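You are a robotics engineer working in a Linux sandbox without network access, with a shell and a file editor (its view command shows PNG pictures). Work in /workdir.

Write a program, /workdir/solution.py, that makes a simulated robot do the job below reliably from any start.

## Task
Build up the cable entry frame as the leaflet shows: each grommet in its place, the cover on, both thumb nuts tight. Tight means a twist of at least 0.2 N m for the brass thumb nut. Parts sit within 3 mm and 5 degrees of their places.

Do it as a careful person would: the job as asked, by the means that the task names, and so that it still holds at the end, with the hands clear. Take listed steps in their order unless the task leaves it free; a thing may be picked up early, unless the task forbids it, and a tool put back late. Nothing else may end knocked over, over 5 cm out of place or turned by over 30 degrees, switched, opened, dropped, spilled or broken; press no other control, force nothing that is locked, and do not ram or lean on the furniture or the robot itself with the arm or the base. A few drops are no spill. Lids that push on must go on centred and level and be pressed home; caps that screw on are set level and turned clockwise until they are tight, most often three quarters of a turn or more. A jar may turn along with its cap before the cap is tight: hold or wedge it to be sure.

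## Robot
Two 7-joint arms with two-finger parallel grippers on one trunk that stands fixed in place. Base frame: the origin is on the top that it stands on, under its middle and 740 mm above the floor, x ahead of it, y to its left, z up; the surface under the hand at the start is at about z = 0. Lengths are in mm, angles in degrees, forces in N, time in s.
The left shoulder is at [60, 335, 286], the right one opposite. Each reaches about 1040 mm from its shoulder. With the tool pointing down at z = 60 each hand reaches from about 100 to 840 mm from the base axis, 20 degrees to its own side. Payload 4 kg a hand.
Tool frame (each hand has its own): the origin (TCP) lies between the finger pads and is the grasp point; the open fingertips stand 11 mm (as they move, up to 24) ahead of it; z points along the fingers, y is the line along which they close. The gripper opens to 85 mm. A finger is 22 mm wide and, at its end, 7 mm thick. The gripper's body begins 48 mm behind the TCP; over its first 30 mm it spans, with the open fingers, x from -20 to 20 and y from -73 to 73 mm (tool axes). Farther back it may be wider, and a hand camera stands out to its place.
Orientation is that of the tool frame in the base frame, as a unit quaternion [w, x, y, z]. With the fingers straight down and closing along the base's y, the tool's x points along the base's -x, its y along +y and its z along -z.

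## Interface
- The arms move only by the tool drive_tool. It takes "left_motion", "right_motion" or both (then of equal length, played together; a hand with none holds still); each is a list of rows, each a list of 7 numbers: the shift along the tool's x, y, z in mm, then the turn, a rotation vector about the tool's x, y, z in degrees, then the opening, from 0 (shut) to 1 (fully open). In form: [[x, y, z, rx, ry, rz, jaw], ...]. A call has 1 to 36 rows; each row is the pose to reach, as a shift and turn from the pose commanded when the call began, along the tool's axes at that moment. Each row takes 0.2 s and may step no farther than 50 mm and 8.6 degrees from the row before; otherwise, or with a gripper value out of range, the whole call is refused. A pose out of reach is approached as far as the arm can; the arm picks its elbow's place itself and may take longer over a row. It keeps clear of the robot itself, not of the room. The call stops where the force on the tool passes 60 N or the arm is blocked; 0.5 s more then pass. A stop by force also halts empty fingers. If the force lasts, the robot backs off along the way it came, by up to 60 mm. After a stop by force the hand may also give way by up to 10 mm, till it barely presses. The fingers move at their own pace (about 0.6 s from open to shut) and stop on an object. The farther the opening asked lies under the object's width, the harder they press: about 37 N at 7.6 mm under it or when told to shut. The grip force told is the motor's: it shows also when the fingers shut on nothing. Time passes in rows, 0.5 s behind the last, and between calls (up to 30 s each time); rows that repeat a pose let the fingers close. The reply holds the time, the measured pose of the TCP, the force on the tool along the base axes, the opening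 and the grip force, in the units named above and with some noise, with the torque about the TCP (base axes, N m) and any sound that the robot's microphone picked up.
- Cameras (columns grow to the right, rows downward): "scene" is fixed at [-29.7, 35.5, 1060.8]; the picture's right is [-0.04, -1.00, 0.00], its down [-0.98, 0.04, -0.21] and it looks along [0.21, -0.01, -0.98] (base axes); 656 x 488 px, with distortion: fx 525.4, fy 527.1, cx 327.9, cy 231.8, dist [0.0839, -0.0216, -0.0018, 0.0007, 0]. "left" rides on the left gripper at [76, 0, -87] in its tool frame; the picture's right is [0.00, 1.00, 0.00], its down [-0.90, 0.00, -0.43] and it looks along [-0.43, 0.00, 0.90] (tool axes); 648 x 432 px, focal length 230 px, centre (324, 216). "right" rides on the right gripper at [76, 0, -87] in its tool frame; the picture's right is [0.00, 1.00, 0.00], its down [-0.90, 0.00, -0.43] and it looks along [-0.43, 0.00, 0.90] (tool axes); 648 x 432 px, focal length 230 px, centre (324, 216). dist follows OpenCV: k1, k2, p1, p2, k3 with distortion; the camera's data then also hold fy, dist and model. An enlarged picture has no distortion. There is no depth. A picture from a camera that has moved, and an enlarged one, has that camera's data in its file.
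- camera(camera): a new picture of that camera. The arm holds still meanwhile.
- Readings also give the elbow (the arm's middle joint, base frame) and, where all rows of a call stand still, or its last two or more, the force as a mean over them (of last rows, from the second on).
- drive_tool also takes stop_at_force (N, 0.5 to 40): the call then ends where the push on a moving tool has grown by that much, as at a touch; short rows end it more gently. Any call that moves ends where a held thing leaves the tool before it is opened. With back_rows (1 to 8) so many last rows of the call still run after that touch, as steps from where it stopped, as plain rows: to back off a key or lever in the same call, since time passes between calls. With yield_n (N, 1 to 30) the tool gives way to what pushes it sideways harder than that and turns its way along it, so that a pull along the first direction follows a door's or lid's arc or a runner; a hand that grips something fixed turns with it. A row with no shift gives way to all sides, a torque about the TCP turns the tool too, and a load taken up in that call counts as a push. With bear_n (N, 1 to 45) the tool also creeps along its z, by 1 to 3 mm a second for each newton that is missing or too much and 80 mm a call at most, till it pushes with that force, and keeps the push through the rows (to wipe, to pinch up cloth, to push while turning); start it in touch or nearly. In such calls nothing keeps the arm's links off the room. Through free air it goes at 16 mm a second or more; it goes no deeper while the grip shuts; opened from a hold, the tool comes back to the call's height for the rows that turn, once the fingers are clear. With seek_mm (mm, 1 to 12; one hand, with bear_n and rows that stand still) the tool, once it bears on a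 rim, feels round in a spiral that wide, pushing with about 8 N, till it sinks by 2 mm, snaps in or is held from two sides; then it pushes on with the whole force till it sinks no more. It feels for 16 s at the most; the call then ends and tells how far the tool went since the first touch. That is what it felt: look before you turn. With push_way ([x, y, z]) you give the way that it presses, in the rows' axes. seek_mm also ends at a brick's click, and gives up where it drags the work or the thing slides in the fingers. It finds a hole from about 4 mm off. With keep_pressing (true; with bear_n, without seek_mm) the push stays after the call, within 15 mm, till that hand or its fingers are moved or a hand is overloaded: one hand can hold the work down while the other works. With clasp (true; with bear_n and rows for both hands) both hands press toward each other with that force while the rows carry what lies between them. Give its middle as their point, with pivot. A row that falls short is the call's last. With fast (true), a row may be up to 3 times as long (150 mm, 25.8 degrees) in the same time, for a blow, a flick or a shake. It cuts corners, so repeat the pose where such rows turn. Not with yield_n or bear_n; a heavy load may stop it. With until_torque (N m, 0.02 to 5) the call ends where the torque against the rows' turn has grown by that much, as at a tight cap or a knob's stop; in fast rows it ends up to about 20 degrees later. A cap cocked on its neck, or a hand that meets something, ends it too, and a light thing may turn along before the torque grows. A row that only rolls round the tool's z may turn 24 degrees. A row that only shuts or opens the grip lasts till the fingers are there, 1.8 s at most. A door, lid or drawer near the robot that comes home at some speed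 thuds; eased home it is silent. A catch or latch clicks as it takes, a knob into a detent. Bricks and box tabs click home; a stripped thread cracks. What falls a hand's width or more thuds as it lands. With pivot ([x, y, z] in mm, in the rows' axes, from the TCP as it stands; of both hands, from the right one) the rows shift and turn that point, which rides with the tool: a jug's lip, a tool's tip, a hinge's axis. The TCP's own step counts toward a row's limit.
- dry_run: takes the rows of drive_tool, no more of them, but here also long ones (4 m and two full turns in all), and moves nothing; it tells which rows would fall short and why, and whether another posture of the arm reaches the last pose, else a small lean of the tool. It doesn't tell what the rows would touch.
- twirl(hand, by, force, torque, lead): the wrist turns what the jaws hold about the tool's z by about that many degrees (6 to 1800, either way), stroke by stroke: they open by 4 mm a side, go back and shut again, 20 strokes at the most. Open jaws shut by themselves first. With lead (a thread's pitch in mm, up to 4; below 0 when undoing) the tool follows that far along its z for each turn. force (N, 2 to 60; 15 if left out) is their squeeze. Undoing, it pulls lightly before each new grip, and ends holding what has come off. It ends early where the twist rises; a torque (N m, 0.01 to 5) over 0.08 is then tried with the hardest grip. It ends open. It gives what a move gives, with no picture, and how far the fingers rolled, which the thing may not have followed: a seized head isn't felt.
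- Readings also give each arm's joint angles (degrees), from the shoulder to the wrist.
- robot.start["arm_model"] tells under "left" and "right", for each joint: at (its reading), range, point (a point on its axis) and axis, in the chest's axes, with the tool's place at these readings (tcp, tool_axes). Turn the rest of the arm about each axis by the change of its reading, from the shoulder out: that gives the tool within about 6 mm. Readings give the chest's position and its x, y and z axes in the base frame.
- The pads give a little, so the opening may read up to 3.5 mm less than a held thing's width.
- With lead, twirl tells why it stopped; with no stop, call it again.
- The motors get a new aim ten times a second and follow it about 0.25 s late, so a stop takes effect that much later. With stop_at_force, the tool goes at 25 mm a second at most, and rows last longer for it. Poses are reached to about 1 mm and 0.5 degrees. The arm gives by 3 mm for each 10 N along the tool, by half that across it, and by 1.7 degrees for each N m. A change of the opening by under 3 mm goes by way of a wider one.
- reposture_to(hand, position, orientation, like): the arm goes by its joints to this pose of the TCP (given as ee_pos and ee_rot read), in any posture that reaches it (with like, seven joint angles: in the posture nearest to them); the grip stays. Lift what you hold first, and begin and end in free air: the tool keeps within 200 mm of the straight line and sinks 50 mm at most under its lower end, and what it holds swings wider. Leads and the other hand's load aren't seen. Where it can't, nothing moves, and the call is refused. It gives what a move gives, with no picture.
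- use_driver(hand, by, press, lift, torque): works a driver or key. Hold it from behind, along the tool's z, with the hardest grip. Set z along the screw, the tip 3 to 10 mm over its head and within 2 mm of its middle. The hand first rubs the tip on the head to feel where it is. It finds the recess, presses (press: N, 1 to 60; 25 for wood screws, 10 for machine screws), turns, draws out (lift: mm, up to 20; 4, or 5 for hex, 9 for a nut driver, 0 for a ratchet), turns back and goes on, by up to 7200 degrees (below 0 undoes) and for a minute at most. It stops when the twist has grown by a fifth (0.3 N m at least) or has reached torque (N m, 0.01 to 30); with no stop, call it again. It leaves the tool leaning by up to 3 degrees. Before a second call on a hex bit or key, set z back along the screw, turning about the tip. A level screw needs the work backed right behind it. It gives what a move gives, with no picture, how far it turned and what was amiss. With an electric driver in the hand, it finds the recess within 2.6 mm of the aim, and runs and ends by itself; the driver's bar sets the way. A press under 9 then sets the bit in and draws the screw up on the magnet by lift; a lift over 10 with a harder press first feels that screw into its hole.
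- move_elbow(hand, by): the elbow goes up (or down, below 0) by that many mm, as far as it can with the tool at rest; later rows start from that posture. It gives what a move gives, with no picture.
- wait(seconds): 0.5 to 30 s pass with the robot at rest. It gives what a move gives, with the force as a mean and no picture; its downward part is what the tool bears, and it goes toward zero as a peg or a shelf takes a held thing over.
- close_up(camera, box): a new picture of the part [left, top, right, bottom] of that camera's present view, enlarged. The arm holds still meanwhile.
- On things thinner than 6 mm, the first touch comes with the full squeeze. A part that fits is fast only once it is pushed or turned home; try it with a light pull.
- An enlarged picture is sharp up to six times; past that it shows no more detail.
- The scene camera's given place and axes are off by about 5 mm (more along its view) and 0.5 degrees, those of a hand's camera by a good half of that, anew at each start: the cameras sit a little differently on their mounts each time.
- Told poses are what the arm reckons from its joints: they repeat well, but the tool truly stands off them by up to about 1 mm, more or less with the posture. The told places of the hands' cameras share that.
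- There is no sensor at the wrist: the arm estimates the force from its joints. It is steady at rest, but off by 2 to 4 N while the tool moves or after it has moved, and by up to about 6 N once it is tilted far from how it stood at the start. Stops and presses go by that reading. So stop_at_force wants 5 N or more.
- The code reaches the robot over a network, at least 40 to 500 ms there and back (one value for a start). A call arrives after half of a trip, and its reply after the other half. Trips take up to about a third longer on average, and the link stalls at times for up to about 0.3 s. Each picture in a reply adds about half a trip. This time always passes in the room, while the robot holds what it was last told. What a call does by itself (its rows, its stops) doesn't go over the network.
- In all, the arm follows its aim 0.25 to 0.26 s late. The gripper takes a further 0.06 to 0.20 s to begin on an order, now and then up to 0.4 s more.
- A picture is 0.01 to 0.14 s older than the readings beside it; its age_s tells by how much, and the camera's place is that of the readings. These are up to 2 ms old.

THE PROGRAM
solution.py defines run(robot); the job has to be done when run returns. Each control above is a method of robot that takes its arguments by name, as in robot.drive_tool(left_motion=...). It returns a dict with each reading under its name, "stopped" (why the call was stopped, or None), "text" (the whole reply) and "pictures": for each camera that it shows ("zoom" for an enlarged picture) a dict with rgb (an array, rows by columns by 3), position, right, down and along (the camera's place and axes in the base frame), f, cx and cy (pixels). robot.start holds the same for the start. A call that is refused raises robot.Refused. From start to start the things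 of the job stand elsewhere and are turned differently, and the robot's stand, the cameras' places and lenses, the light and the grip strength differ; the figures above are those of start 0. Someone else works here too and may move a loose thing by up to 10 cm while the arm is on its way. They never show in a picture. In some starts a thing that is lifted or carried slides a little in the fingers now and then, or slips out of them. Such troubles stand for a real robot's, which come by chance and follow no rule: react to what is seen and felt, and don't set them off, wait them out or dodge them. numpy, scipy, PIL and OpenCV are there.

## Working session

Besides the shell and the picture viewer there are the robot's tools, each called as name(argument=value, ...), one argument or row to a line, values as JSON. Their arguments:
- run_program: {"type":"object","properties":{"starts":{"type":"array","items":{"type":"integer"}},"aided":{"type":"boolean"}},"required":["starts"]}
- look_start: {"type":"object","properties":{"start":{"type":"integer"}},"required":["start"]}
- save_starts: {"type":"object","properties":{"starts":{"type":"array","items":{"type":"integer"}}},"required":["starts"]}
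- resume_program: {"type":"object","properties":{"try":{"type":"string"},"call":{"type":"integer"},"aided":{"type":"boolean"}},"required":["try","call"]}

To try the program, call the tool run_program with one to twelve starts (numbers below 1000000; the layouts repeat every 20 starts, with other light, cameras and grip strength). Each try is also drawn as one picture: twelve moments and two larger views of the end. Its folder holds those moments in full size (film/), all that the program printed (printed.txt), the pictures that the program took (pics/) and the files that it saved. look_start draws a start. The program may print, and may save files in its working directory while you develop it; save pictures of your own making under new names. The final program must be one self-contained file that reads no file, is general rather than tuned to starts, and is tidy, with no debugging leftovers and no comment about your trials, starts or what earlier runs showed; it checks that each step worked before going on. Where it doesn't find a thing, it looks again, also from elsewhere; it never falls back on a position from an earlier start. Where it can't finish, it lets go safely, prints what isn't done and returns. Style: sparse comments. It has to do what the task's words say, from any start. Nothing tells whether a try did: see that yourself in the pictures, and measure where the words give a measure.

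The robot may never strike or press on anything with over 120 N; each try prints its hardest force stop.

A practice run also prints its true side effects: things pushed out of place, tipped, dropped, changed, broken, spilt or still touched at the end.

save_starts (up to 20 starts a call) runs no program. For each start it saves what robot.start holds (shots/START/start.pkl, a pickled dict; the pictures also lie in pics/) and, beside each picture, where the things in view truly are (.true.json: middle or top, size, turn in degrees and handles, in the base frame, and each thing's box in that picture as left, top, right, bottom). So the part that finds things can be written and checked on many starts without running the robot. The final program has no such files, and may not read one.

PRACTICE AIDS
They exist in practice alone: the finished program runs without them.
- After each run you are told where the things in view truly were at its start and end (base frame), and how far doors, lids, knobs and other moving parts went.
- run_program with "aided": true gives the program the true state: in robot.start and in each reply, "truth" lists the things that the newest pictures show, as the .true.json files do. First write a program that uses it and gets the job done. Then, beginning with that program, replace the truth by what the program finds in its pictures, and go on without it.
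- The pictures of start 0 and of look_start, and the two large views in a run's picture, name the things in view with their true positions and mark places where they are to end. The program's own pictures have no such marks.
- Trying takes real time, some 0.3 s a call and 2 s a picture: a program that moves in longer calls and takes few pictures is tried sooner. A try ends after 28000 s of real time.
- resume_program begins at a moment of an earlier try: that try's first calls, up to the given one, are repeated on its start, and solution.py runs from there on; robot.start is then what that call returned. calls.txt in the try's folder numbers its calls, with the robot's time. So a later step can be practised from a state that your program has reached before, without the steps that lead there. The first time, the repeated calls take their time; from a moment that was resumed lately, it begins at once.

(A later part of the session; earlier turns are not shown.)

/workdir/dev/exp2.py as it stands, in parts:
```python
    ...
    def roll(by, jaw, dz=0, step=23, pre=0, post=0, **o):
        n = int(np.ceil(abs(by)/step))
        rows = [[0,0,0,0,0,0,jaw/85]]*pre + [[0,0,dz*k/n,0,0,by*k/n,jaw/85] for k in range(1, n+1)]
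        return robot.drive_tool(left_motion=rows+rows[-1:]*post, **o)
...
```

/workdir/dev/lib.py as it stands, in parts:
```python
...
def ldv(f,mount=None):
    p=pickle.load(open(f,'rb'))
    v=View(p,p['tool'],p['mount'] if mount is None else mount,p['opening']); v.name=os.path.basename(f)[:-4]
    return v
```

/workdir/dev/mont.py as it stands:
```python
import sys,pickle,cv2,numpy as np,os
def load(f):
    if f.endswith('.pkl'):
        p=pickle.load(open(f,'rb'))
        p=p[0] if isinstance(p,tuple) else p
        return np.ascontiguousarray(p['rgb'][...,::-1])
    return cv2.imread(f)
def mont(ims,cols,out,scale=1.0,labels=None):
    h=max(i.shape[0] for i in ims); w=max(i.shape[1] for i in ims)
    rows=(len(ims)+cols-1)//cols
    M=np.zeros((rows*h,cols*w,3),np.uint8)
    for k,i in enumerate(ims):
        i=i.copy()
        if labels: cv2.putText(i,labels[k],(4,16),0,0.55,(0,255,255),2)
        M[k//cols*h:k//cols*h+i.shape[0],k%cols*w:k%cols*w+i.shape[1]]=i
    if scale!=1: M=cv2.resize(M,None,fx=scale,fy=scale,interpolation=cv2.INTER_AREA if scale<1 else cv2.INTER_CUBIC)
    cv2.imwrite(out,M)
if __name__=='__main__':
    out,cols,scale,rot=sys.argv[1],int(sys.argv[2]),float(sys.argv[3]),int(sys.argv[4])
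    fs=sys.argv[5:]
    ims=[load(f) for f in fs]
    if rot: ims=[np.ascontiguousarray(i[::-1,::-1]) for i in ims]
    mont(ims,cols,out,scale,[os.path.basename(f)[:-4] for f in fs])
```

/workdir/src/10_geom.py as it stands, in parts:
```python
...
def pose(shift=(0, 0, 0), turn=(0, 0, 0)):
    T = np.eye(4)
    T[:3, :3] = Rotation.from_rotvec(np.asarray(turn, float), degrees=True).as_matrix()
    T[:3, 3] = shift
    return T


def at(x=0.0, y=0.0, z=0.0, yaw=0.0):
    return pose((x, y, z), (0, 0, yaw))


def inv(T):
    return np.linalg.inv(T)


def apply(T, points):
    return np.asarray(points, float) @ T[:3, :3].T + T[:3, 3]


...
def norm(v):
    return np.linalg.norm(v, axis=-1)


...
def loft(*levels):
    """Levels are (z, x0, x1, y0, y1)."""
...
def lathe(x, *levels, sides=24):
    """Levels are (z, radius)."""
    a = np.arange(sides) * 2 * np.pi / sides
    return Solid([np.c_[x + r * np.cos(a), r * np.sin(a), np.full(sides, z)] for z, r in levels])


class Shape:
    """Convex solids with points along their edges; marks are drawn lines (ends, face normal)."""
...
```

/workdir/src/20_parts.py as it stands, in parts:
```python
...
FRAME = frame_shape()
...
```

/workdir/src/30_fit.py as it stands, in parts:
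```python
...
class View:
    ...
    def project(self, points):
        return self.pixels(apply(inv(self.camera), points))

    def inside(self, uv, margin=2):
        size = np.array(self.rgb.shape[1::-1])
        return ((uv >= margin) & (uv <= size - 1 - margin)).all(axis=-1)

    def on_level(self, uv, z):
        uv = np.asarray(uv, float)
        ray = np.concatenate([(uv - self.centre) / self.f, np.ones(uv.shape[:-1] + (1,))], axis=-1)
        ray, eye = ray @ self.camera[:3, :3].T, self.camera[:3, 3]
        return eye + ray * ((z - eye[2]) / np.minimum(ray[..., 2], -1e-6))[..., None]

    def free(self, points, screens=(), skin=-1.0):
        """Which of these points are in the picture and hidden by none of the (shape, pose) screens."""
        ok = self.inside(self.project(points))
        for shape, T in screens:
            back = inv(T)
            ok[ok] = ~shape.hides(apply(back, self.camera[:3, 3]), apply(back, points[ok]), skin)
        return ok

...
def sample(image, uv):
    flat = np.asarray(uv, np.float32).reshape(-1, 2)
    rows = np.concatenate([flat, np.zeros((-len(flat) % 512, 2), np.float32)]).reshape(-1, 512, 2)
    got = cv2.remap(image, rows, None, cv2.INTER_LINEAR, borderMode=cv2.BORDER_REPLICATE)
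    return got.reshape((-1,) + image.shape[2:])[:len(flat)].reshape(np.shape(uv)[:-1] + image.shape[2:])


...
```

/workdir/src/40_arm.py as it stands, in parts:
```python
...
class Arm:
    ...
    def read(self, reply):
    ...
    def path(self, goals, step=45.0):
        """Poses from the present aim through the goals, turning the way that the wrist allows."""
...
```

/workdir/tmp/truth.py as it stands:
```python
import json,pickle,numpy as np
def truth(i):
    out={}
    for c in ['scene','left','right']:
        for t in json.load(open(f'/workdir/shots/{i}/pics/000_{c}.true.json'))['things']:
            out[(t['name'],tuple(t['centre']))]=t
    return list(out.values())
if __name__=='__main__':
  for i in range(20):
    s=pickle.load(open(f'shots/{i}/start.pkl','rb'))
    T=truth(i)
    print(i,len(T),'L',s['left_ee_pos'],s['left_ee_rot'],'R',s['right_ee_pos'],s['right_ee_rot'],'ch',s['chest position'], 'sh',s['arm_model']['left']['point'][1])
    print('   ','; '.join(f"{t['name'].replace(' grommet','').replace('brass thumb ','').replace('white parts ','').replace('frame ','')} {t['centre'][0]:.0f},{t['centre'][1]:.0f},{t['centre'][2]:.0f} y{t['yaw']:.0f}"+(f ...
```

```bash
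cd /workdir && ls runs; python3 dev/mont.py tmp/a.png 3 0.85 0 runs/010_start6/{left_out,left_in,right_in,right_out}_{all,0,1}.pkl
```

```text
002_start0
003_start0
004_start0
005_start0
006_start0
007_start0
008_start0
009_start0
010_start0
010_start1
010_start2
010_start3
010_start4
010_start5
010_start6
010_start7
010_start8
010_start9
011_start10
011_start11
011_start12
011_start13
011_start14
011_start15
011_start16
011_start17
011_start18
011_start19
```

View /workdir/tmp/a.png

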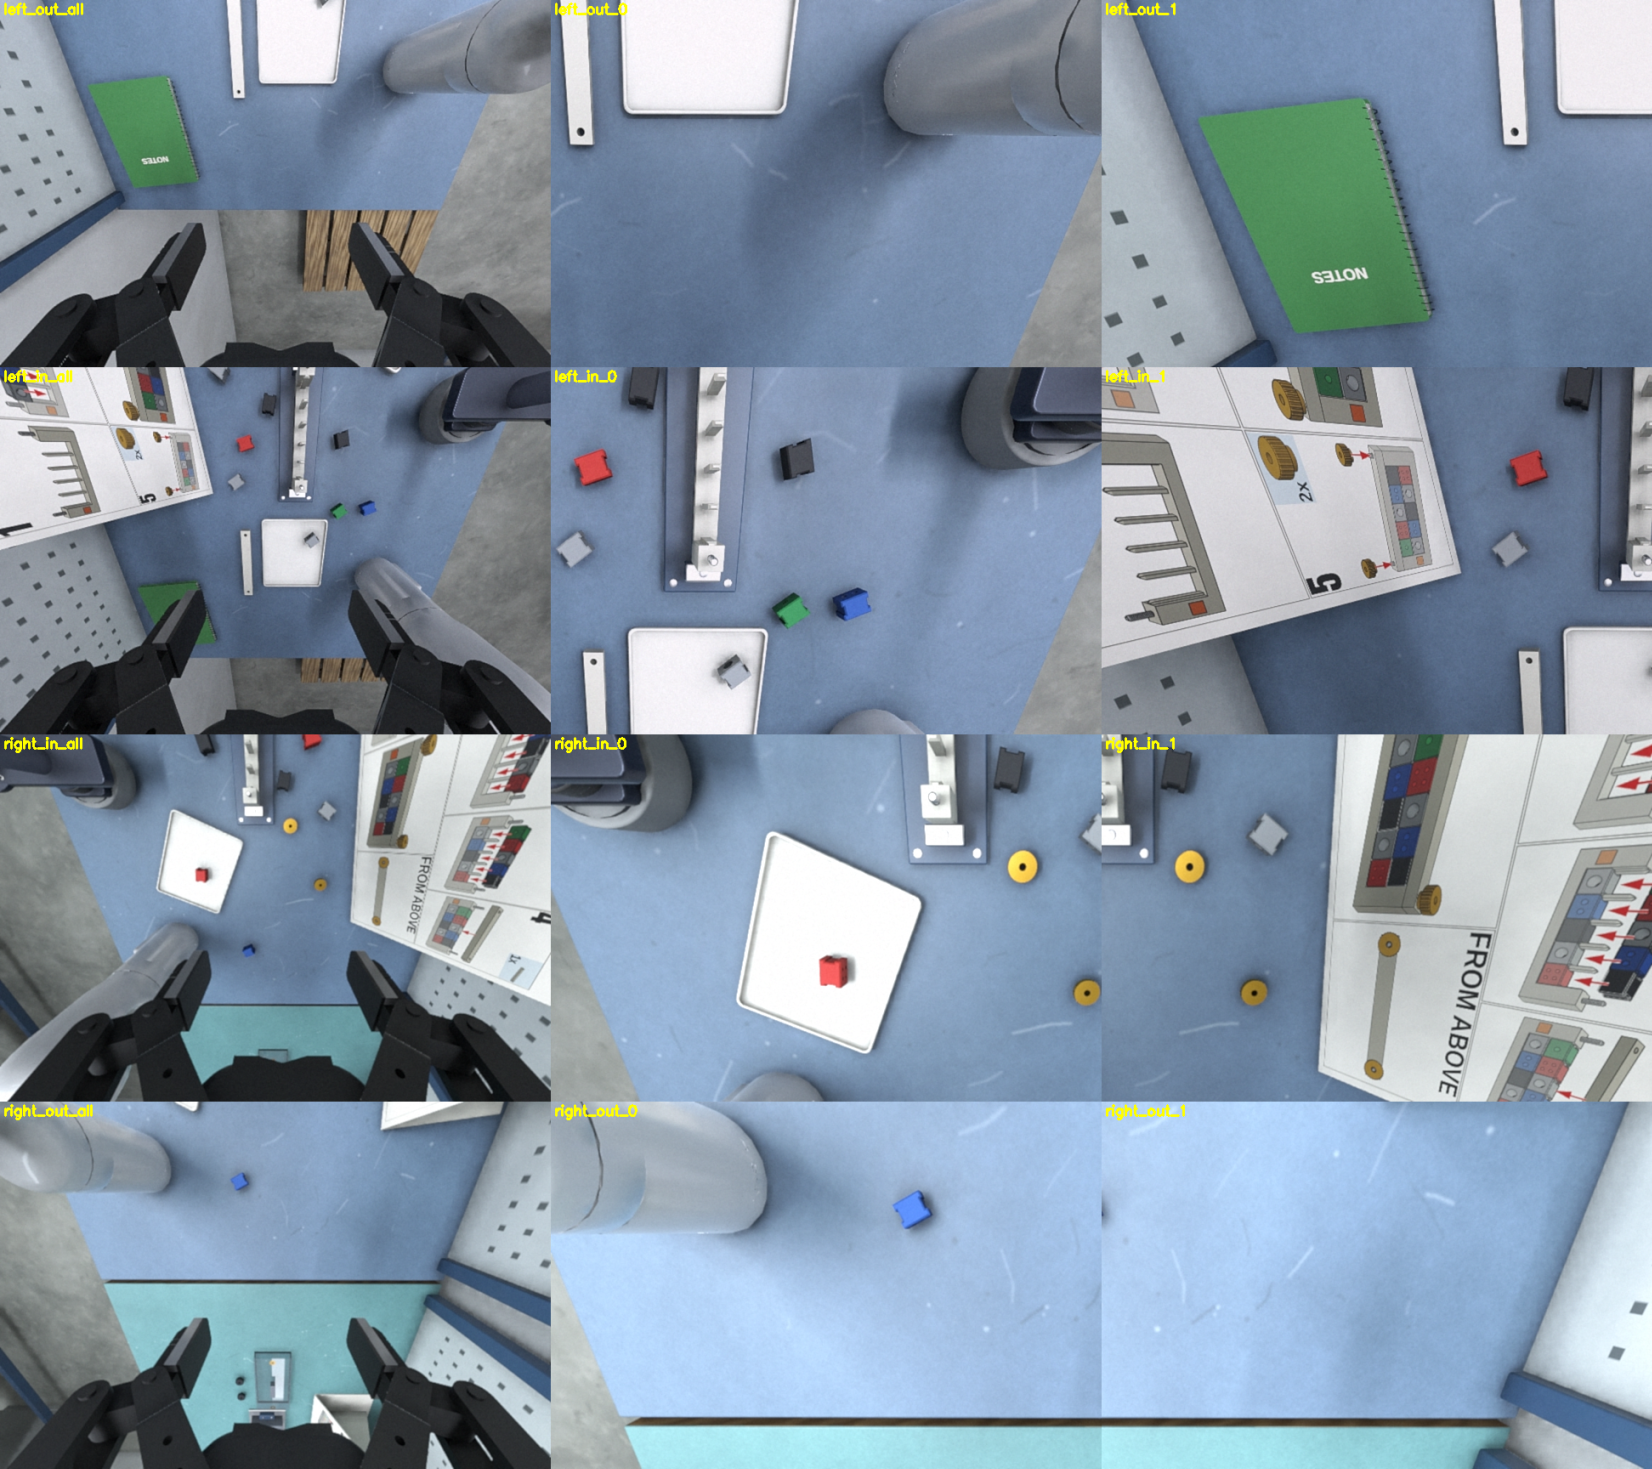

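```bash
cd /workdir && cat >> dev/lib.py <<'E'
sys.path.insert(0,'/workdir/tmp')
from truth import truth
def rdir(i): return f'/workdir/runs/{"010" if i<10 else "011"}_start{i}'
POSES=('left_out','left_in','right_in','right_out')
def sviews(i,kinds=('0','1')): return [ldv(f'{rdir(i)}/{p}_{k}.pkl') for p in POSES for k in kinds]
def ortho(views,res=2.0,z=0,xr=(-100,760),yr=(-760,760)):
    X,Y=np.meshgrid(np.arange(xr[1],xr[0],-res),np.arange(yr[1],yr[0],-res),indexing='ij')
    P=np.stack([X,Y,np.full_like(X,z)],-1)
    out=np.zeros(P.shape,np.uint8);best=np.full(X.shape,1e9)
    for v in views:
        uv=v.project(P);ok=v.inside(uv,0)
        d=norm(P-v.on_level(np.array([324,216.]),z))+(2000 if v.f<240 else 0)
        if v.f<240: ok&=uv[...,1]<255
        ok&=d<best
        out[ok]=sample(v.rgb,uv)[ok];best[ok]=d[ok]
    return np.ascontiguousarray(out[...,::-1])
E
python3 - <<'E'
exec(open('dev/lib.py').read())
ims=[ortho(sviews(i,('all','0','1')),3.0) for i in range(20)]
mont(ims,4,'tmp/a.png',1.0,[str(i) for i in range(20)])
E
```

```text
(no output)
```

View /workdir/tmp/a.png

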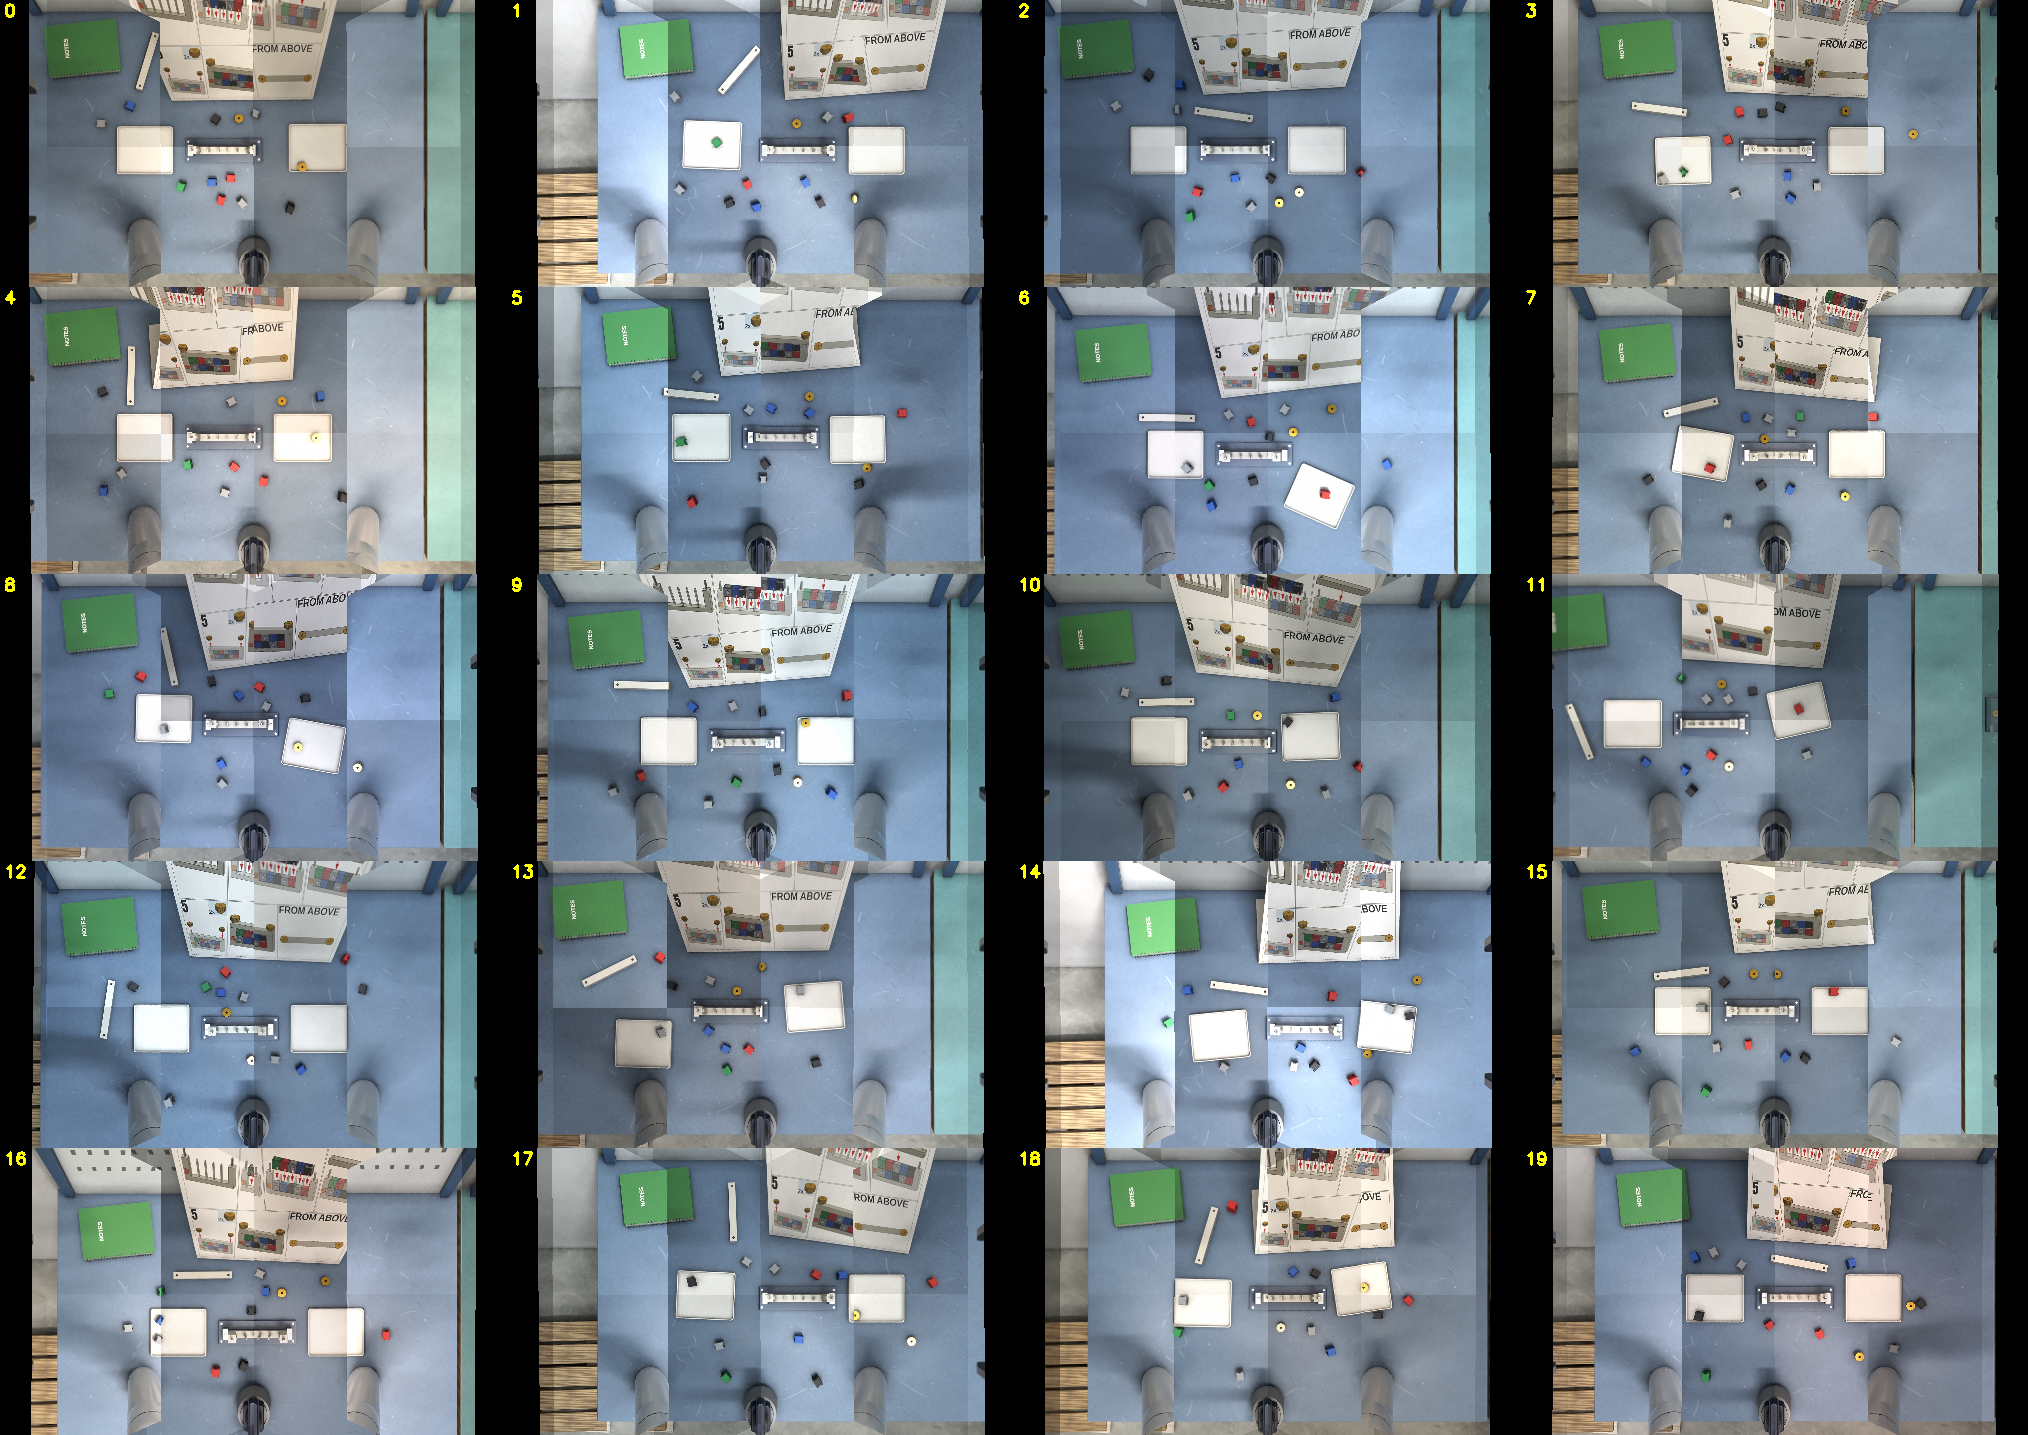

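```bash
cd /workdir && cat > tmp/l1.py <<'E'
exec(open('dev/lib.py').read())
def leaf(i):
    t=[t for t in truth(i) if t['name']=='leaflet'][0]
    return at(*t['centre'][:2],0,t['yaw'])
def rect(v,L,th,y0,res=0.6):
    S=L@pose((0,y0,0),(th,0,0))
    X,Y=np.meshgrid(np.arange(-225,225,res),np.arange(320,-15,-res))
    P=apply(S,np.stack([X,Y,0*X],-1));uv=v.project(P)
    return sample(v.rgb,uv)*v.inside(uv,0)[...,None]
if __name__=='__main__':
  ims=[]
  for i in (0,2,6,12):
    L=leaf(i)
    vs=[v for v in sviews(i,('1',)) if '_in' in v.name]
    r=[rect(v,L,62,-96.5).astype(float) for v in vs]
    n=sum((x.sum(-1,keepdims=True)>0) for x in r)
    ims.append((sum(r)/np.maximum(n,1)).astype(np.uint8)[...,::-1].copy())
  mont(ims,2,'tmp/a.png')
E
python3 tmp/l1.py
```

```text
(no output)
```

View /workdir/tmp/a.png

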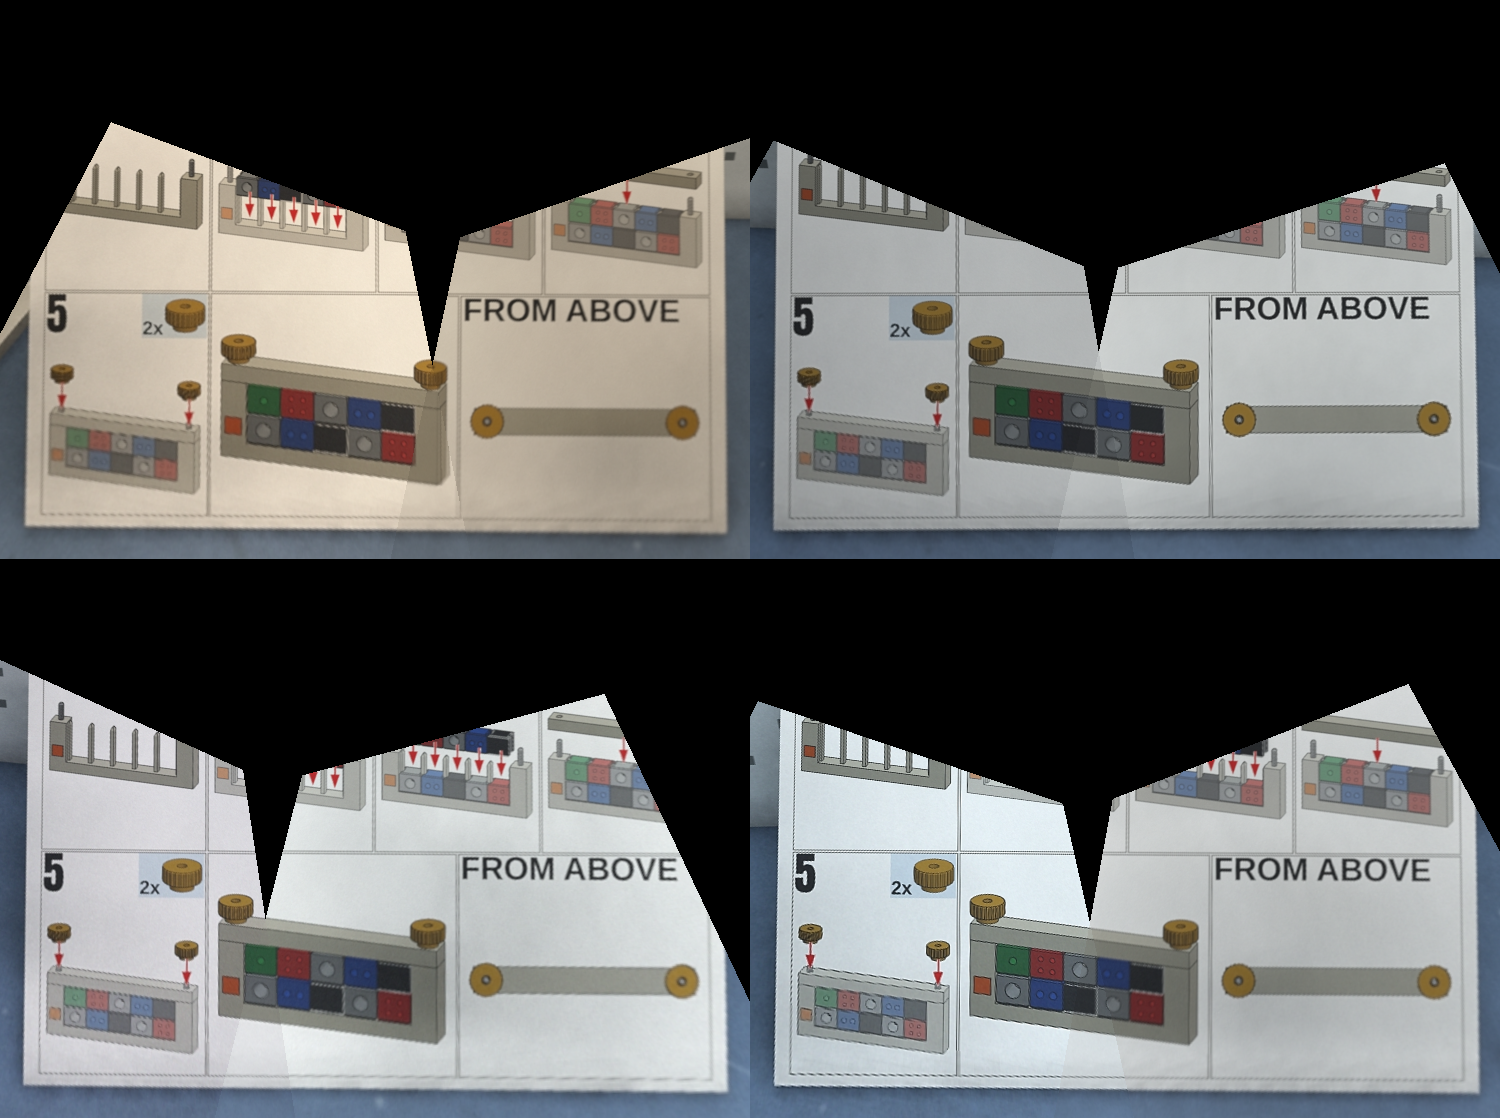

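```bash
cd /workdir && cat > tmp/l2.py <<'E'
exec(open('tmp/l1.py').read().split("if __name__")[0])
ims=[];lab=[]
for i in range(20):
    for f in sorted(glob.glob(rdir(i)+'/*_leaf.pkl')):
        v=ldv(f); r=rect(v,leaf(i),62,-96.5)
        ims.append(r[int((320-125)/.6):int((320-15)/.6),int(115/.6):int(285/.6),::-1].copy());lab.append(f'{i} {v.name[:-5]}')
mont(ims,6,'tmp/a.png',1,lab)
E
python3 tmp/l2.py
```

```text
(no output)
```

View /workdir/tmp/a.png

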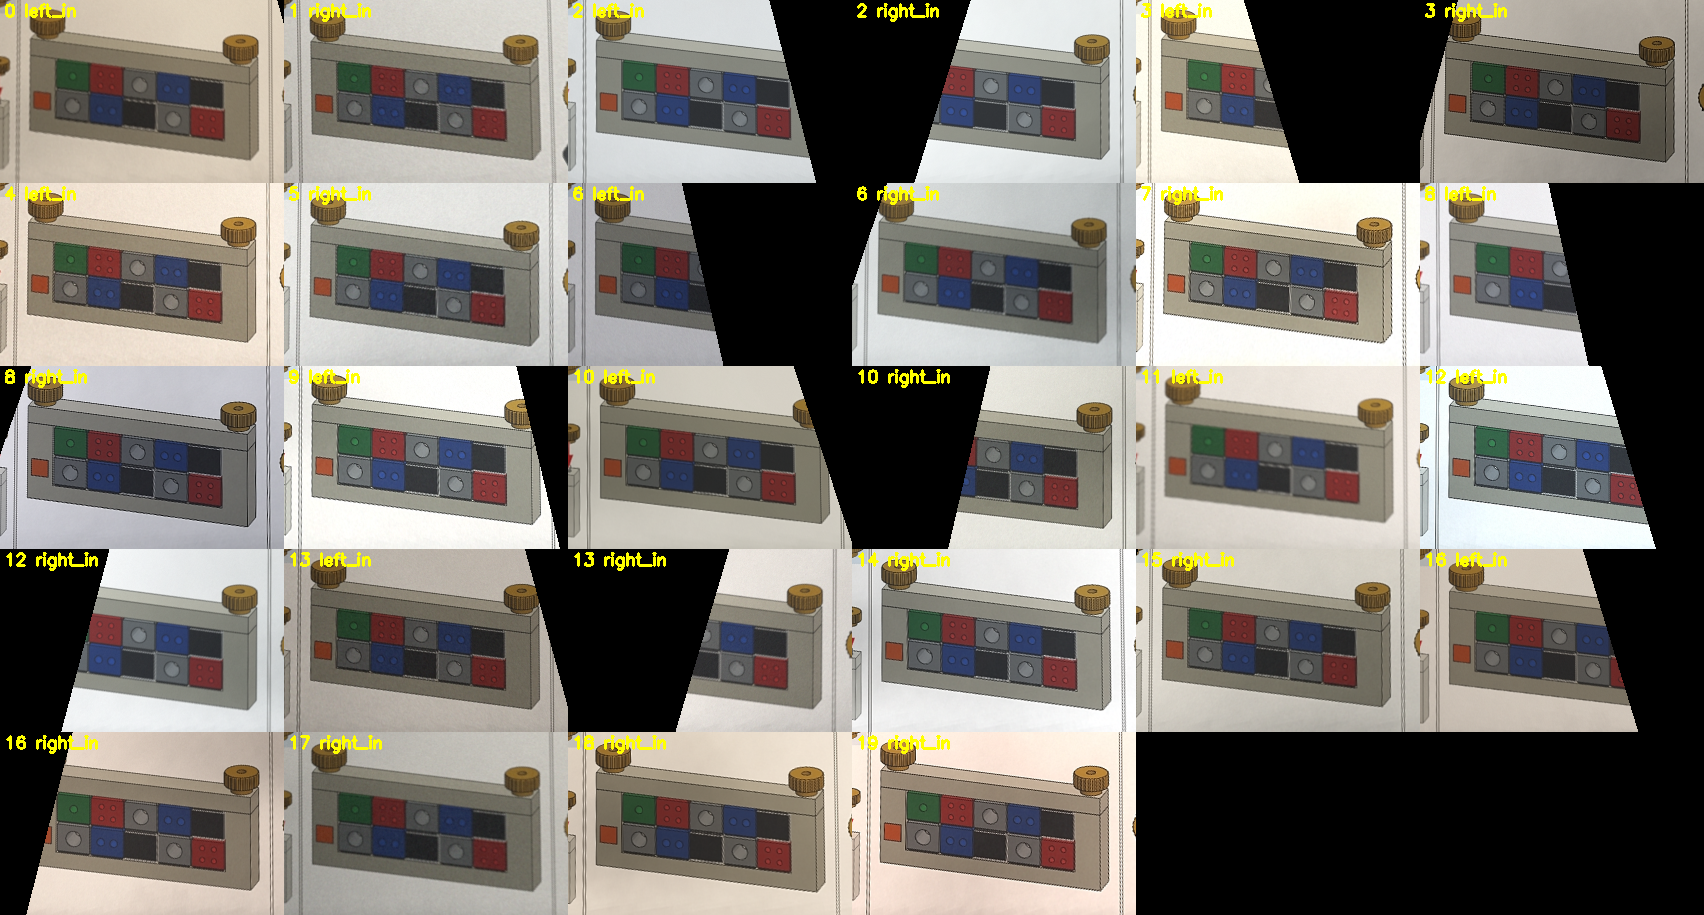

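```bash
cd /workdir && cat > tmp/d1.py <<'E'
exec(open('dev/lib.py').read())
import time
CORNER, SPAN = np.array([-60.0, -740.0]), (840, 1480)

def from_above(view, image, z, step=1.0):
    back = inv(view.camera)[:3]
    lens = np.array([[view.f, 0, view.centre[0]], [0, view.f, view.centre[1]], [0, 0, 1]])
    plane = np.array([[step, 0, CORNER[0]], [0, step, CORNER[1]], [0, 0, z], [0, 0, 1]])
    return cv2.warpPerspective(image, lens @ back @ plane, tuple(int(s / step) for s in SPAN), flags=cv2.INTER_LINEAR | cv2.WARP_INVERSE_MAP)

def edges_of(tone):
    dx, dy = (cv2.Sobel(tone, cv2.CV_32F, *d, scale=0.125) for d in ((1, 0), (0, 1)))
    return (dx * dx - dy * dy).sum(axis=2), 2 * (dx * dy).sum(axis=2)

def edge_field(views, z):
    total, count = 0, 0
    for view in views:
        seen = cv2.erode(from_above(view, np.ones(view.rgb.shape[:2], np.float32), z), np.ones((5, 5))) > 0.99
        c, s = edges_of(from_above(view, view.tone, z))
        power = np.hypot(c, s) + 1e-12
        size = np.sqrt(power)
        floor = 1.5 * np.median(size[seen]) if seen.any() else 0
        gain = seen * np.maximum(size - floor, 0) / (size + floor + 0.02) / power
        total, count = total + np.dstack([c * gain, s * gain]), count + seen
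    field = (total / np.maximum(count, 1)[..., None]).astype(np.float32)
    return cv2.GaussianBlur(field, (0, 0), 1.3)[::2, ::2]

def rect(l, w):
    c = np.array([(-l, -w), (l, -w), (l, w), (-l, w)]) / 2
    return [(a, b, 1) for a, b in zip(c, np.roll(c, -1, 0))]
def ring(r):
    c = r * np.array([(np.cos(a), np.sin(a)) for a in np.arange(16) * np.pi / 8])
    return [(a, b, 1) for a, b in zip(c, np.roll(c, -1, 0))]

def match(field, lines, yaws, count, apart):
    best, which = np.full(field.shape[:2], -9, np.float32), np.zeros(field.shape[:2])
    for yaw in yaws:
        R = at(yaw=yaw)[:2, :2]
        r = int(max(norm(np.array(l[:2])).max() for l in lines) / 2) + 2
        k = np.zeros((2 * r + 1, 2 * r + 1, 2), np.float32); tot = 0
        for a, b, w in lines:
            a, b = R @ a, R @ b
            n = int(norm(b - a) * 2)
            p = np.round(np.linspace(a, b, n) / 2).astype(int) + r
            t = 2 * np.arctan2(*(b - a)[::-1])
            np.add.at(k, (p[:, 1], p[:, 0]), -w * np.array([np.cos(t), np.sin(t)])); tot += n * (w > 0)
        s = sum(cv2.filter2D(np.ascontiguousarray(field[..., c]), -1, k[..., c] / tot, borderType=cv2.BORDER_CONSTANT) for c in (0, 1))
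        which[s > best] = yaw
        best = np.maximum(best, s)
    peaks = np.argwhere(best == ndimage.maximum_filter(best, int(apart)))
    peaks = peaks[np.argsort(-best[tuple(peaks.T)])[:count]]
    return [(float(best[tuple(p)]), *(CORNER + 2 * p[::-1]), which[tuple(p)]) for p in peaks]

if __name__ == '__main__':
  for i in range(int(sys.argv[1]), int(sys.argv[2])):
    vs = sviews(i); T = truth(i); t0 = time.time()
    f = edge_field(vs, 9)
    def rep(name, c, key):
        out = []
        for s, x, y, yaw in c:
            m = [t for t in T if key in t['name'] and np.hypot(t['centre'][0] - x - (96.5*np.cos(np.radians(yaw+90)) if key=='leaflet' else 0), t['centre'][1] - y- (96.5*np.sin(np.radians(yaw+90)) if key=='leaflet' else 0)) < 12]
            out.append(f"{s:.2f}" + ('*' if m else f"({x:.0f},{y:.0f},{yaw:.0f})"))
        print(i, name, ' '.join(out))
    rep('tray', match(f, rect(168, 138), np.arange(0, 180, 3), 3, 30), 'tray')
    rep('cover', match(f, rect(170, 21), np.arange(0, 180, 3), 4, 15), 'cover')
    rep('frame', match(f, rect(228, 68), np.arange(0, 180, 3), 3, 20), 'xx')
    rep('leaf', match(edge_field(vs, 3), [(np.array([-210, 0]), np.array([210, 0]), 1), (np.array([-270, 0]), np.array([-214, 0]), -2), (np.array([270, 0]), np.array([214, 0]), -2)], np.arange(-130, -50, 1), 3, 20), 'leaflet')
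    print('   %.1f s' % (time.time() - t0))
E
python3 tmp/d1.py 0 10 > tmp/o1.txt & python3 tmp/d1.py 10 20 > tmp/o2.txt; wait; cat tmp/o1.txt tmp/o2.txt | grep -v ' s$' | sort -k2,2 -s; tail -1 tmp/o1.txt
```

```text
0 cover 0.54* 0.49(310,110,90) 0.46(310,76,90) 0.44(336,118,90)
1 cover 0.57* 0.50(310,-112,90) 0.46(118,570,90) 0.45(250,572,93)
2 cover 0.63* 0.48(312,112,90) 0.46(558,-150,93) 0.42(334,108,90)
3 cover 0.55* 0.46(334,10,87) 0.45(332,-38,90) 0.42(310,-8,90)
4 cover 0.53* 0.48(310,112,90) 0.46(310,76,90) 0.42(332,98,90)
5 cover 0.65* 0.44(308,-60,90) 0.42(336,-30,90) 0.39(336,-78,90)
6 cover 0.64* 0.44(284,24,90) 0.44(286,58,90) 0.41(258,46,90)
7 cover 0.57* 0.46(258,-8,90) 0.41(284,-40,90) 0.38(284,8,90)
8 cover 0.67* 0.49(310,46,90) 0.41(332,44,90) 0.40(332,24,90)
9 cover 0.58* 0.47(288,58,90) 0.46(258,44,90) 0.46(288,24,90)
10 cover 0.69* 0.48(286,118,90) 0.47(258,110,90) 0.47(284,58,90)
11 cover 0.63* 0.52(312,202,90) 0.41(338,172,90) 0.41(338,220,90)
12 cover 0.66* 0.44(284,24,90) 0.44(284,70,90) 0.44(258,46,90)
13 cover 0.59* 0.44(554,-120,90) 0.44(310,112,90) 0.43(310,96,90)
14 cover 0.63* 0.49(232,572,93) 0.47(286,-92,90) 0.47(100,570,90)
15 cover 0.68* 0.46(334,44,90) 0.45(334,24,90) 0.44(312,46,90)
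16 cover 0.67* 0.51(236,8,90) 0.50(236,-28,90) 0.40(270,226,90)
17 cover 0.60* 0.49(310,-98,90) 0.44(120,570,90) 0.43(164,570,90)
18 cover 0.63* 0.49(310,-76,90) 0.44(332,-66,90) 0.44(334,-44,87)
19 cover 0.58* 0.46(312,-60,90) 0.44(564,-110,78) 0.43(334,-66,90)
0 frame 0.47(310,90,90) 0.38(62,-552,0) 0.37(424,-58,90)
1 frame 0.40(310,-108,90) 0.39(208,600,90) 0.39(74,600,90)
2 frame 0.49(310,90,90) 0.39(310,54,90) 0.39(310,126,90)
3 frame 0.53(310,-8,90) 0.41(308,-44,90) 0.36(64,-570,0)
4 frame 0.51(310,90,90) 0.40(310,54,90) 0.40(310,126,90)
5 frame 0.46(308,-60,90) 0.41(308,-90,90) 0.36(532,-4,93)
6 frame 0.52(260,40,90) 0.41(260,76,90) 0.41(494,-162,96)
7 frame 0.53(260,-10,90) 0.39(458,-188,84) 0.33(540,-570,0)
8 frame 0.49(310,40,90) 0.42(310,70,90) 0.36(62,-600,0)
9 frame 0.50(260,40,90) 0.39(260,76,90) 0.38(260,6,90)
10 frame 0.60(260,88,90) 0.47(260,124,90) 0.33(464,-98,84)
11 frame 0.35(64,-454,0) 0.35(310,190,90) 0.32(588,-454,0)
12 frame 0.60(260,40,90) 0.47(260,76,90) 0.45(260,4,90)
13 frame 0.44(310,90,90) 0.36(64,-550,0) 0.35(588,-472,0)
14 frame 0.54(260,-110,90) 0.39(188,600,90) 0.39(56,600,90)
15 frame 0.54(310,40,90) 0.44(310,70,90) 0.42(310,4,90)
16 frame 0.58(210,-10,90) 0.44(210,-46,90) 0.43(210,28,90)
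17 frame 0.39(310,-108,90) 0.37(208,600,90) 0.37(76,600,90)
18 frame 0.52(310,-60,90) 0.37(490,-256,93) 0.35(310,-6,90)
19 frame 0.52(310,-58,90) 0.43(310,-90,90) 0.41(310,-22,90)
0 leaf 0.68* 0.50(724,444,-90) 0.47(724,408,-90)
1 leaf 0.64* 0.56(724,250,-90) 0.34(700,248,-83)
2 leaf 0.72* 0.49(722,484,-90) 0.46(722,420,-90)
3 leaf 0.63* 0.48(348,94,-92) 0.42(722,324,-90)
4 leaf 0.67* 0.45(720,-292,-90) 0.40(722,462,-90)
5 leaf 0.66* 0.44(722,274,-90) 0.43(722,300,-90)
6 leaf 0.64* 0.58(676,-290,-91) 0.55(674,416,-90)
7 leaf 0.61* 0.51(674,346,-90) 0.45(674,-458,-90)
8 leaf 0.65* 0.52(722,412,-90) 0.51(722,368,-90)
9 leaf 0.67* 0.49(674,452,-90) 0.49(674,-340,-90)
10 leaf 0.64* 0.50(674,488,-90) 0.49(682,106,-104)
11 leaf 0.72* 0.44(724,460,-90) 0.44(724,446,-90)
12 leaf 0.63* 0.48(700,32,-103) 0.48(674,456,-90)
13 leaf 0.62* 0.37(292,240,-87) 0.36(724,516,-90)
14 leaf 0.67(672,222,-90) 0.66* 0.43(302,-10,-93)
15 leaf 0.71* 0.62(724,372,-90) 0.42(674,-82,-84)
16 leaf 0.63* 0.47(622,320,-90) 0.47(622,354,-90)
17 leaf 0.67* 0.47(724,222,-90) 0.39(708,-254,-108)
18 leaf 0.66* 0.59(722,268,-90) 0.43(274,-148,-90)
19 leaf 0.66* 0.51(724,294,-90) 0.44(650,-100,-94)
0 tray 0.67* 0.65* 0.36(32,-442,0)
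1 tray 0.66* 0.64* 0.42(40,570,90)
2 tray 0.72* 0.68* 0.37(560,154,3)
3 tray 0.68* 0.64* 0.37(556,-46,177)
4 tray 0.65* 0.62* 0.32(32,-440,0)
5 tray 0.68* 0.65* 0.32(352,176,87)
6 tray 0.66* 0.66* 0.29(584,-486,0)
7 tray 0.65* 0.62* 0.29(364,-82,84)
8 tray 0.66* 0.62* 0.33(558,86,12)
9 tray 0.68* 0.65* 0.29(366,16,93)
10 tray 0.66* 0.66* 0.29(556,472,6)
11 tray 0.70* 0.69* 0.32(34,-488,0)
12 tray 0.69* 0.66* 0.38(554,148,0)
13 tray 0.61* 0.61* 0.33(32,-440,0)
14 tray 0.71(240,144,96) 0.70(264,-354,84) 0.42(22,570,90)
15 tray 0.70* 0.66* 0.35(568,64,6)
16 tray 0.70(212,226,90) 0.68* 0.28(512,434,96)
17 tray 0.69* 0.65* 0.41(42,570,90)
18 tray 0.69* 0.64* 0.37(542,-310,3)
19 tray 0.68* 0.65(312,178,90) 0.36(544,-276,177)
   7.1 s
```

```bash
cd /workdir && cat > tmp/d2.py <<'E'
exec(open('tmp/d1.py').read().split("if __name__")[0])
for i in range(int(sys.argv[1]), int(sys.argv[2])):
    vs = sviews(i); T = [t for t in truth(i) if 'grommet' in t['name'] or 'nut' in t['name']]; t0 = time.time()
    best = {k: (0, 99) for k in range(len(T))}; false = []
    for v in vs:
        c = match(edge_field([v], 20), ring(12), [0], 30, 9)
        for rank, (s, x, y, _) in enumerate(c):
            m = [k for k, t in enumerate(T) if np.hypot(t['centre'][0] - x, t['centre'][1] - y) < 9]
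            if m: best[m[0]] = max(best[m[0]], (s, rank))
            else: false.append(s)
    w = sorted(best, key=lambda k: best[k])[:3]
    print(i, ' '.join(f"{T[k]['name'][:5]} {best[k][0]:.2f} r{best[k][1]}" for k in w), '| false>', [(np.array(false) > t).sum() for t in (.1, .15, .2, .25)], '%.1f' % (time.time() - t0))
E
python3 tmp/d2.py 0 10 > tmp/o1.txt & python3 tmp/d2.py 10 20 > tmp/o2.txt; wait; cat tmp/o1.txt tmp/o2.txt | sed 's/np.int64//g'
```

```text
0 grey  0.00 r99 red g 0.00 r99 black 0.00 r99 | false> [(228), (128), (97), (58)] 0.8
1 grey  0.21 r27 black 0.23 r15 grey  0.23 r5 | false> [(222), (137), (84), (36)] 0.8
2 grey  0.00 r99 grey  0.24 r3 blue  0.25 r22 | false> [(222), (118), (89), (55)] 0.8
3 grey  0.00 r99 grey  0.26 r5 blue  0.28 r3 | false> [(226), (140), (78), (49)] 0.8
4 red g 0.00 r99 grey  0.22 r9 grey  0.26 r17 | false> [(228), (112), (70), (29)] 0.8
5 grey  0.23 r12 grey  0.25 r5 blue  0.26 r21 | false> [(199), (136), (69), (33)] 0.8
6 black 0.00 r99 grey  0.24 r16 blue  0.26 r12 | false> [(218), (130), (84), (49)] 0.8
7 blue  0.00 r99 black 0.00 r99 grey  0.16 r27 | false> [(224), (141), (70), (43)] 0.8
8 grey  0.19 r29 grey  0.26 r8 black 0.28 r7 | false> [(216), (118), (79), (46)] 0.8
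9 red g 0.00 r99 grey  0.21 r4 grey  0.23 r15 | false> [(222), (120), (85), (51)] 0.8
10 grey  0.00 r99 red g 0.00 r99 grey  0.16 r17 | false> [(224), (124), (89), (56)] 0.9
11 grey  0.00 r99 grey  0.27 r11 grey  0.27 r9 | false> [(225), (122), (86), (49)] 0.8
12 grey  0.21 r19 grey  0.25 r6 grey  0.28 r6 | false> [(220), (129), (91), (52)] 0.8
13 black 0.21 r18 grey  0.22 r24 blue  0.25 r7 | false> [(214), (110), (78), (37)] 0.9
14 grey  0.00 r99 grey  0.22 r10 black 0.29 r7 | false> [(220), (156), (90), (55)] 0.8
15 grey  0.00 r99 red g 0.00 r99 grey  0.00 r99 | false> [(226), (129), (84), (48)] 0.8
16 red g 0.00 r99 red g 0.24 r17 grey  0.27 r5 | false> [(220), (147), (99), (67)] 0.8
17 blue  0.00 r99 green 0.24 r5 grey  0.24 r4 | false> [(215), (131), (85), (40)] 0.8
18 grey  0.18 r13 grey  0.27 r5 green 0.31 r2 | false> [(213), (143), (77), (49)] 0.8
19 red g 0.00 r99 grey  0.20 r13 grey  0.23 r9 | false> [(222), (134), (73), (52)] 0.8
```

```bash
cd /workdir && cat > tmp/d2.py <<'E'
exec(open('tmp/d1.py').read().split("if __name__")[0])
FR={0:(310,90),1:(310,-110),2:(310,90),3:(310,-10),4:(310,90),5:(310,-60),6:(260,40),7:(260,-10),8:(310,40),9:(260,40),10:(260,90),11:(310,190),12:(260,40),13:(310,90),14:(260,-110),15:(310,40),16:(210,-10),17:(310,-110),18:(310,-60),19:(310,-60)}
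LEAF=Shape([loft((2,-210,210,-96.5,96.5),(265,-210,210,43.3,48))],step=4)
POST=Shape([lathe(0,(0,50),(330,50),sides=12)],step=8)
def spots(view):
    seen = from_above(view, np.ones(view.rgb.shape[:2], np.float32), 18, 2) > 0.99
    tone = from_above(view, cv2.GaussianBlur(view.tone, (0, 0), 1.5), 18, 2)
    core, near = cv2.GaussianBlur(tone, (0, 0), 2.2), cv2.GaussianBlur(tone, (0, 0), 1.0)
    steps = [np.round(12 * np.array([np.cos(a), np.sin(a)])).astype(int) for a in np.arange(12) * np.pi / 6]
    apart = np.sort([norm(np.roll(near, s, (0, 1)) - core) for s in steps], axis=0)[2:5].mean(axis=0)
    apart = cv2.GaussianBlur(apart, (0, 0), 1.5) * (cv2.erode(seen.astype(np.uint8), np.ones((17, 17))))
    peaks = np.argwhere((apart == ndimage.maximum_filter(apart, 9)) & (apart > 0.05))
    return [(float(apart[tuple(p)]), np.r_[CORNER + 2 * p[::-1], 18]) for p in peaks]
def screens_of(i):
    t=[t for t in truth(i) if t['name']=='leaflet'][0]
    return [(LEAF,at(*t['centre'][:2],0,t['yaw'])),(FRAME,at(*FR[i],0,-90))]+[(POST,at(*p)) for p in((60,330),(60,-330),(0,0))]
if __name__=='__main__':
  for i in range(int(sys.argv[1]), int(sys.argv[2])):
    vs = sviews(i); T = [t for t in truth(i) if 'grommet' in t['name'] or 'nut' in t['name']]; t0 = time.time()
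    best = {k: 0 for k in range(len(T))}; false = []
    for v in vs:
        c = spots(v)
        ok = v.free(np.array([p for _,p in c]), screens_of(i))
        for (s, p),o in zip(c,ok):
            if not o or p[0]>FR[i][0]+400 or p[0]<10: continue
            m = [k for k, t in enumerate(T) if np.hypot(*(t['centre'][:2] - p[:2])) < 11]
            if m: best[m[0]] = max(best[m[0]], s)
            else: false.append(s)
    w = sorted(best, key=lambda k: best[k])[:3]
    print(i, ' '.join(f"{T[k]['name'][:5]} {best[k]:.2f}" for k in w), '| false>', [int((np.array(false) > t).sum()) for t in (.05,.1, .15, .2, .3)], '%.1f' % (time.time() - t0))
E
python3 tmp/d2.py 0 10 > tmp/o1.txt & python3 tmp/d2.py 10 20 > tmp/o2.txt; wait; cat tmp/o1.txt tmp/o2.txt
```

```text
0 grey  0.00 green 0.00 red g 0.00 | false> [237, 183, 167, 148, 90] 0.7
1 blue  0.00 grey  0.00 red g 0.00 | false> [288, 223, 173, 148, 84] 0.7
2 grey  0.00 blue  0.00 green 0.00 | false> [237, 181, 156, 138, 94] 0.7
3 grey  0.00 grey  0.27 grey  0.31 | false> [280, 224, 190, 160, 99] 0.6
4 grey  0.00 blue  0.00 grey  0.33 | false> [207, 177, 152, 121, 64] 0.6
5 grey  0.34 grey  0.34 grey  0.43 | false> [278, 225, 184, 155, 100] 0.6
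6 blue  0.00 green 0.00 grey  0.34 | false> [205, 154, 136, 119, 69] 0.6
7 blue  0.00 brass 0.00 grey  0.33 | false> [244, 209, 181, 144, 86] 0.6
8 blue  0.00 grey  0.00 grey  0.00 | false> [242, 198, 171, 156, 106] 0.6
9 black 0.00 green 0.00 grey  0.00 | false> [235, 183, 150, 131, 87] 0.6
10 blue  0.00 red g 0.00 red g 0.00 | false> [226, 187, 169, 147, 104] 0.7
11 grey  0.00 blue  0.00 black 0.00 | false> [211, 176, 158, 137, 101] 0.7
12 blue  0.00 red g 0.00 grey  0.28 | false> [244, 184, 159, 139, 94] 0.7
13 red g 0.00 green 0.00 blue  0.00 | false> [214, 176, 159, 137, 85] 0.7
14 grey  0.00 red g 0.00 green 0.00 | false> [259, 207, 185, 163, 100] 0.7
15 blue  0.00 green 0.00 red g 0.00 | false> [247, 195, 164, 141, 85] 0.6
16 red g 0.00 green 0.00 red g 0.00 | false> [245, 199, 169, 145, 96] 0.6
17 blue  0.00 green 0.00 blue  0.00 | false> [273, 215, 175, 147, 96] 0.6
18 green 0.00 blue  0.00 grey  0.22 | false> [268, 211, 168, 150, 91] 0.6
19 blue  0.00 green 0.00 red g 0.00 | false> [277, 212, 164, 143, 102] 0.6
```

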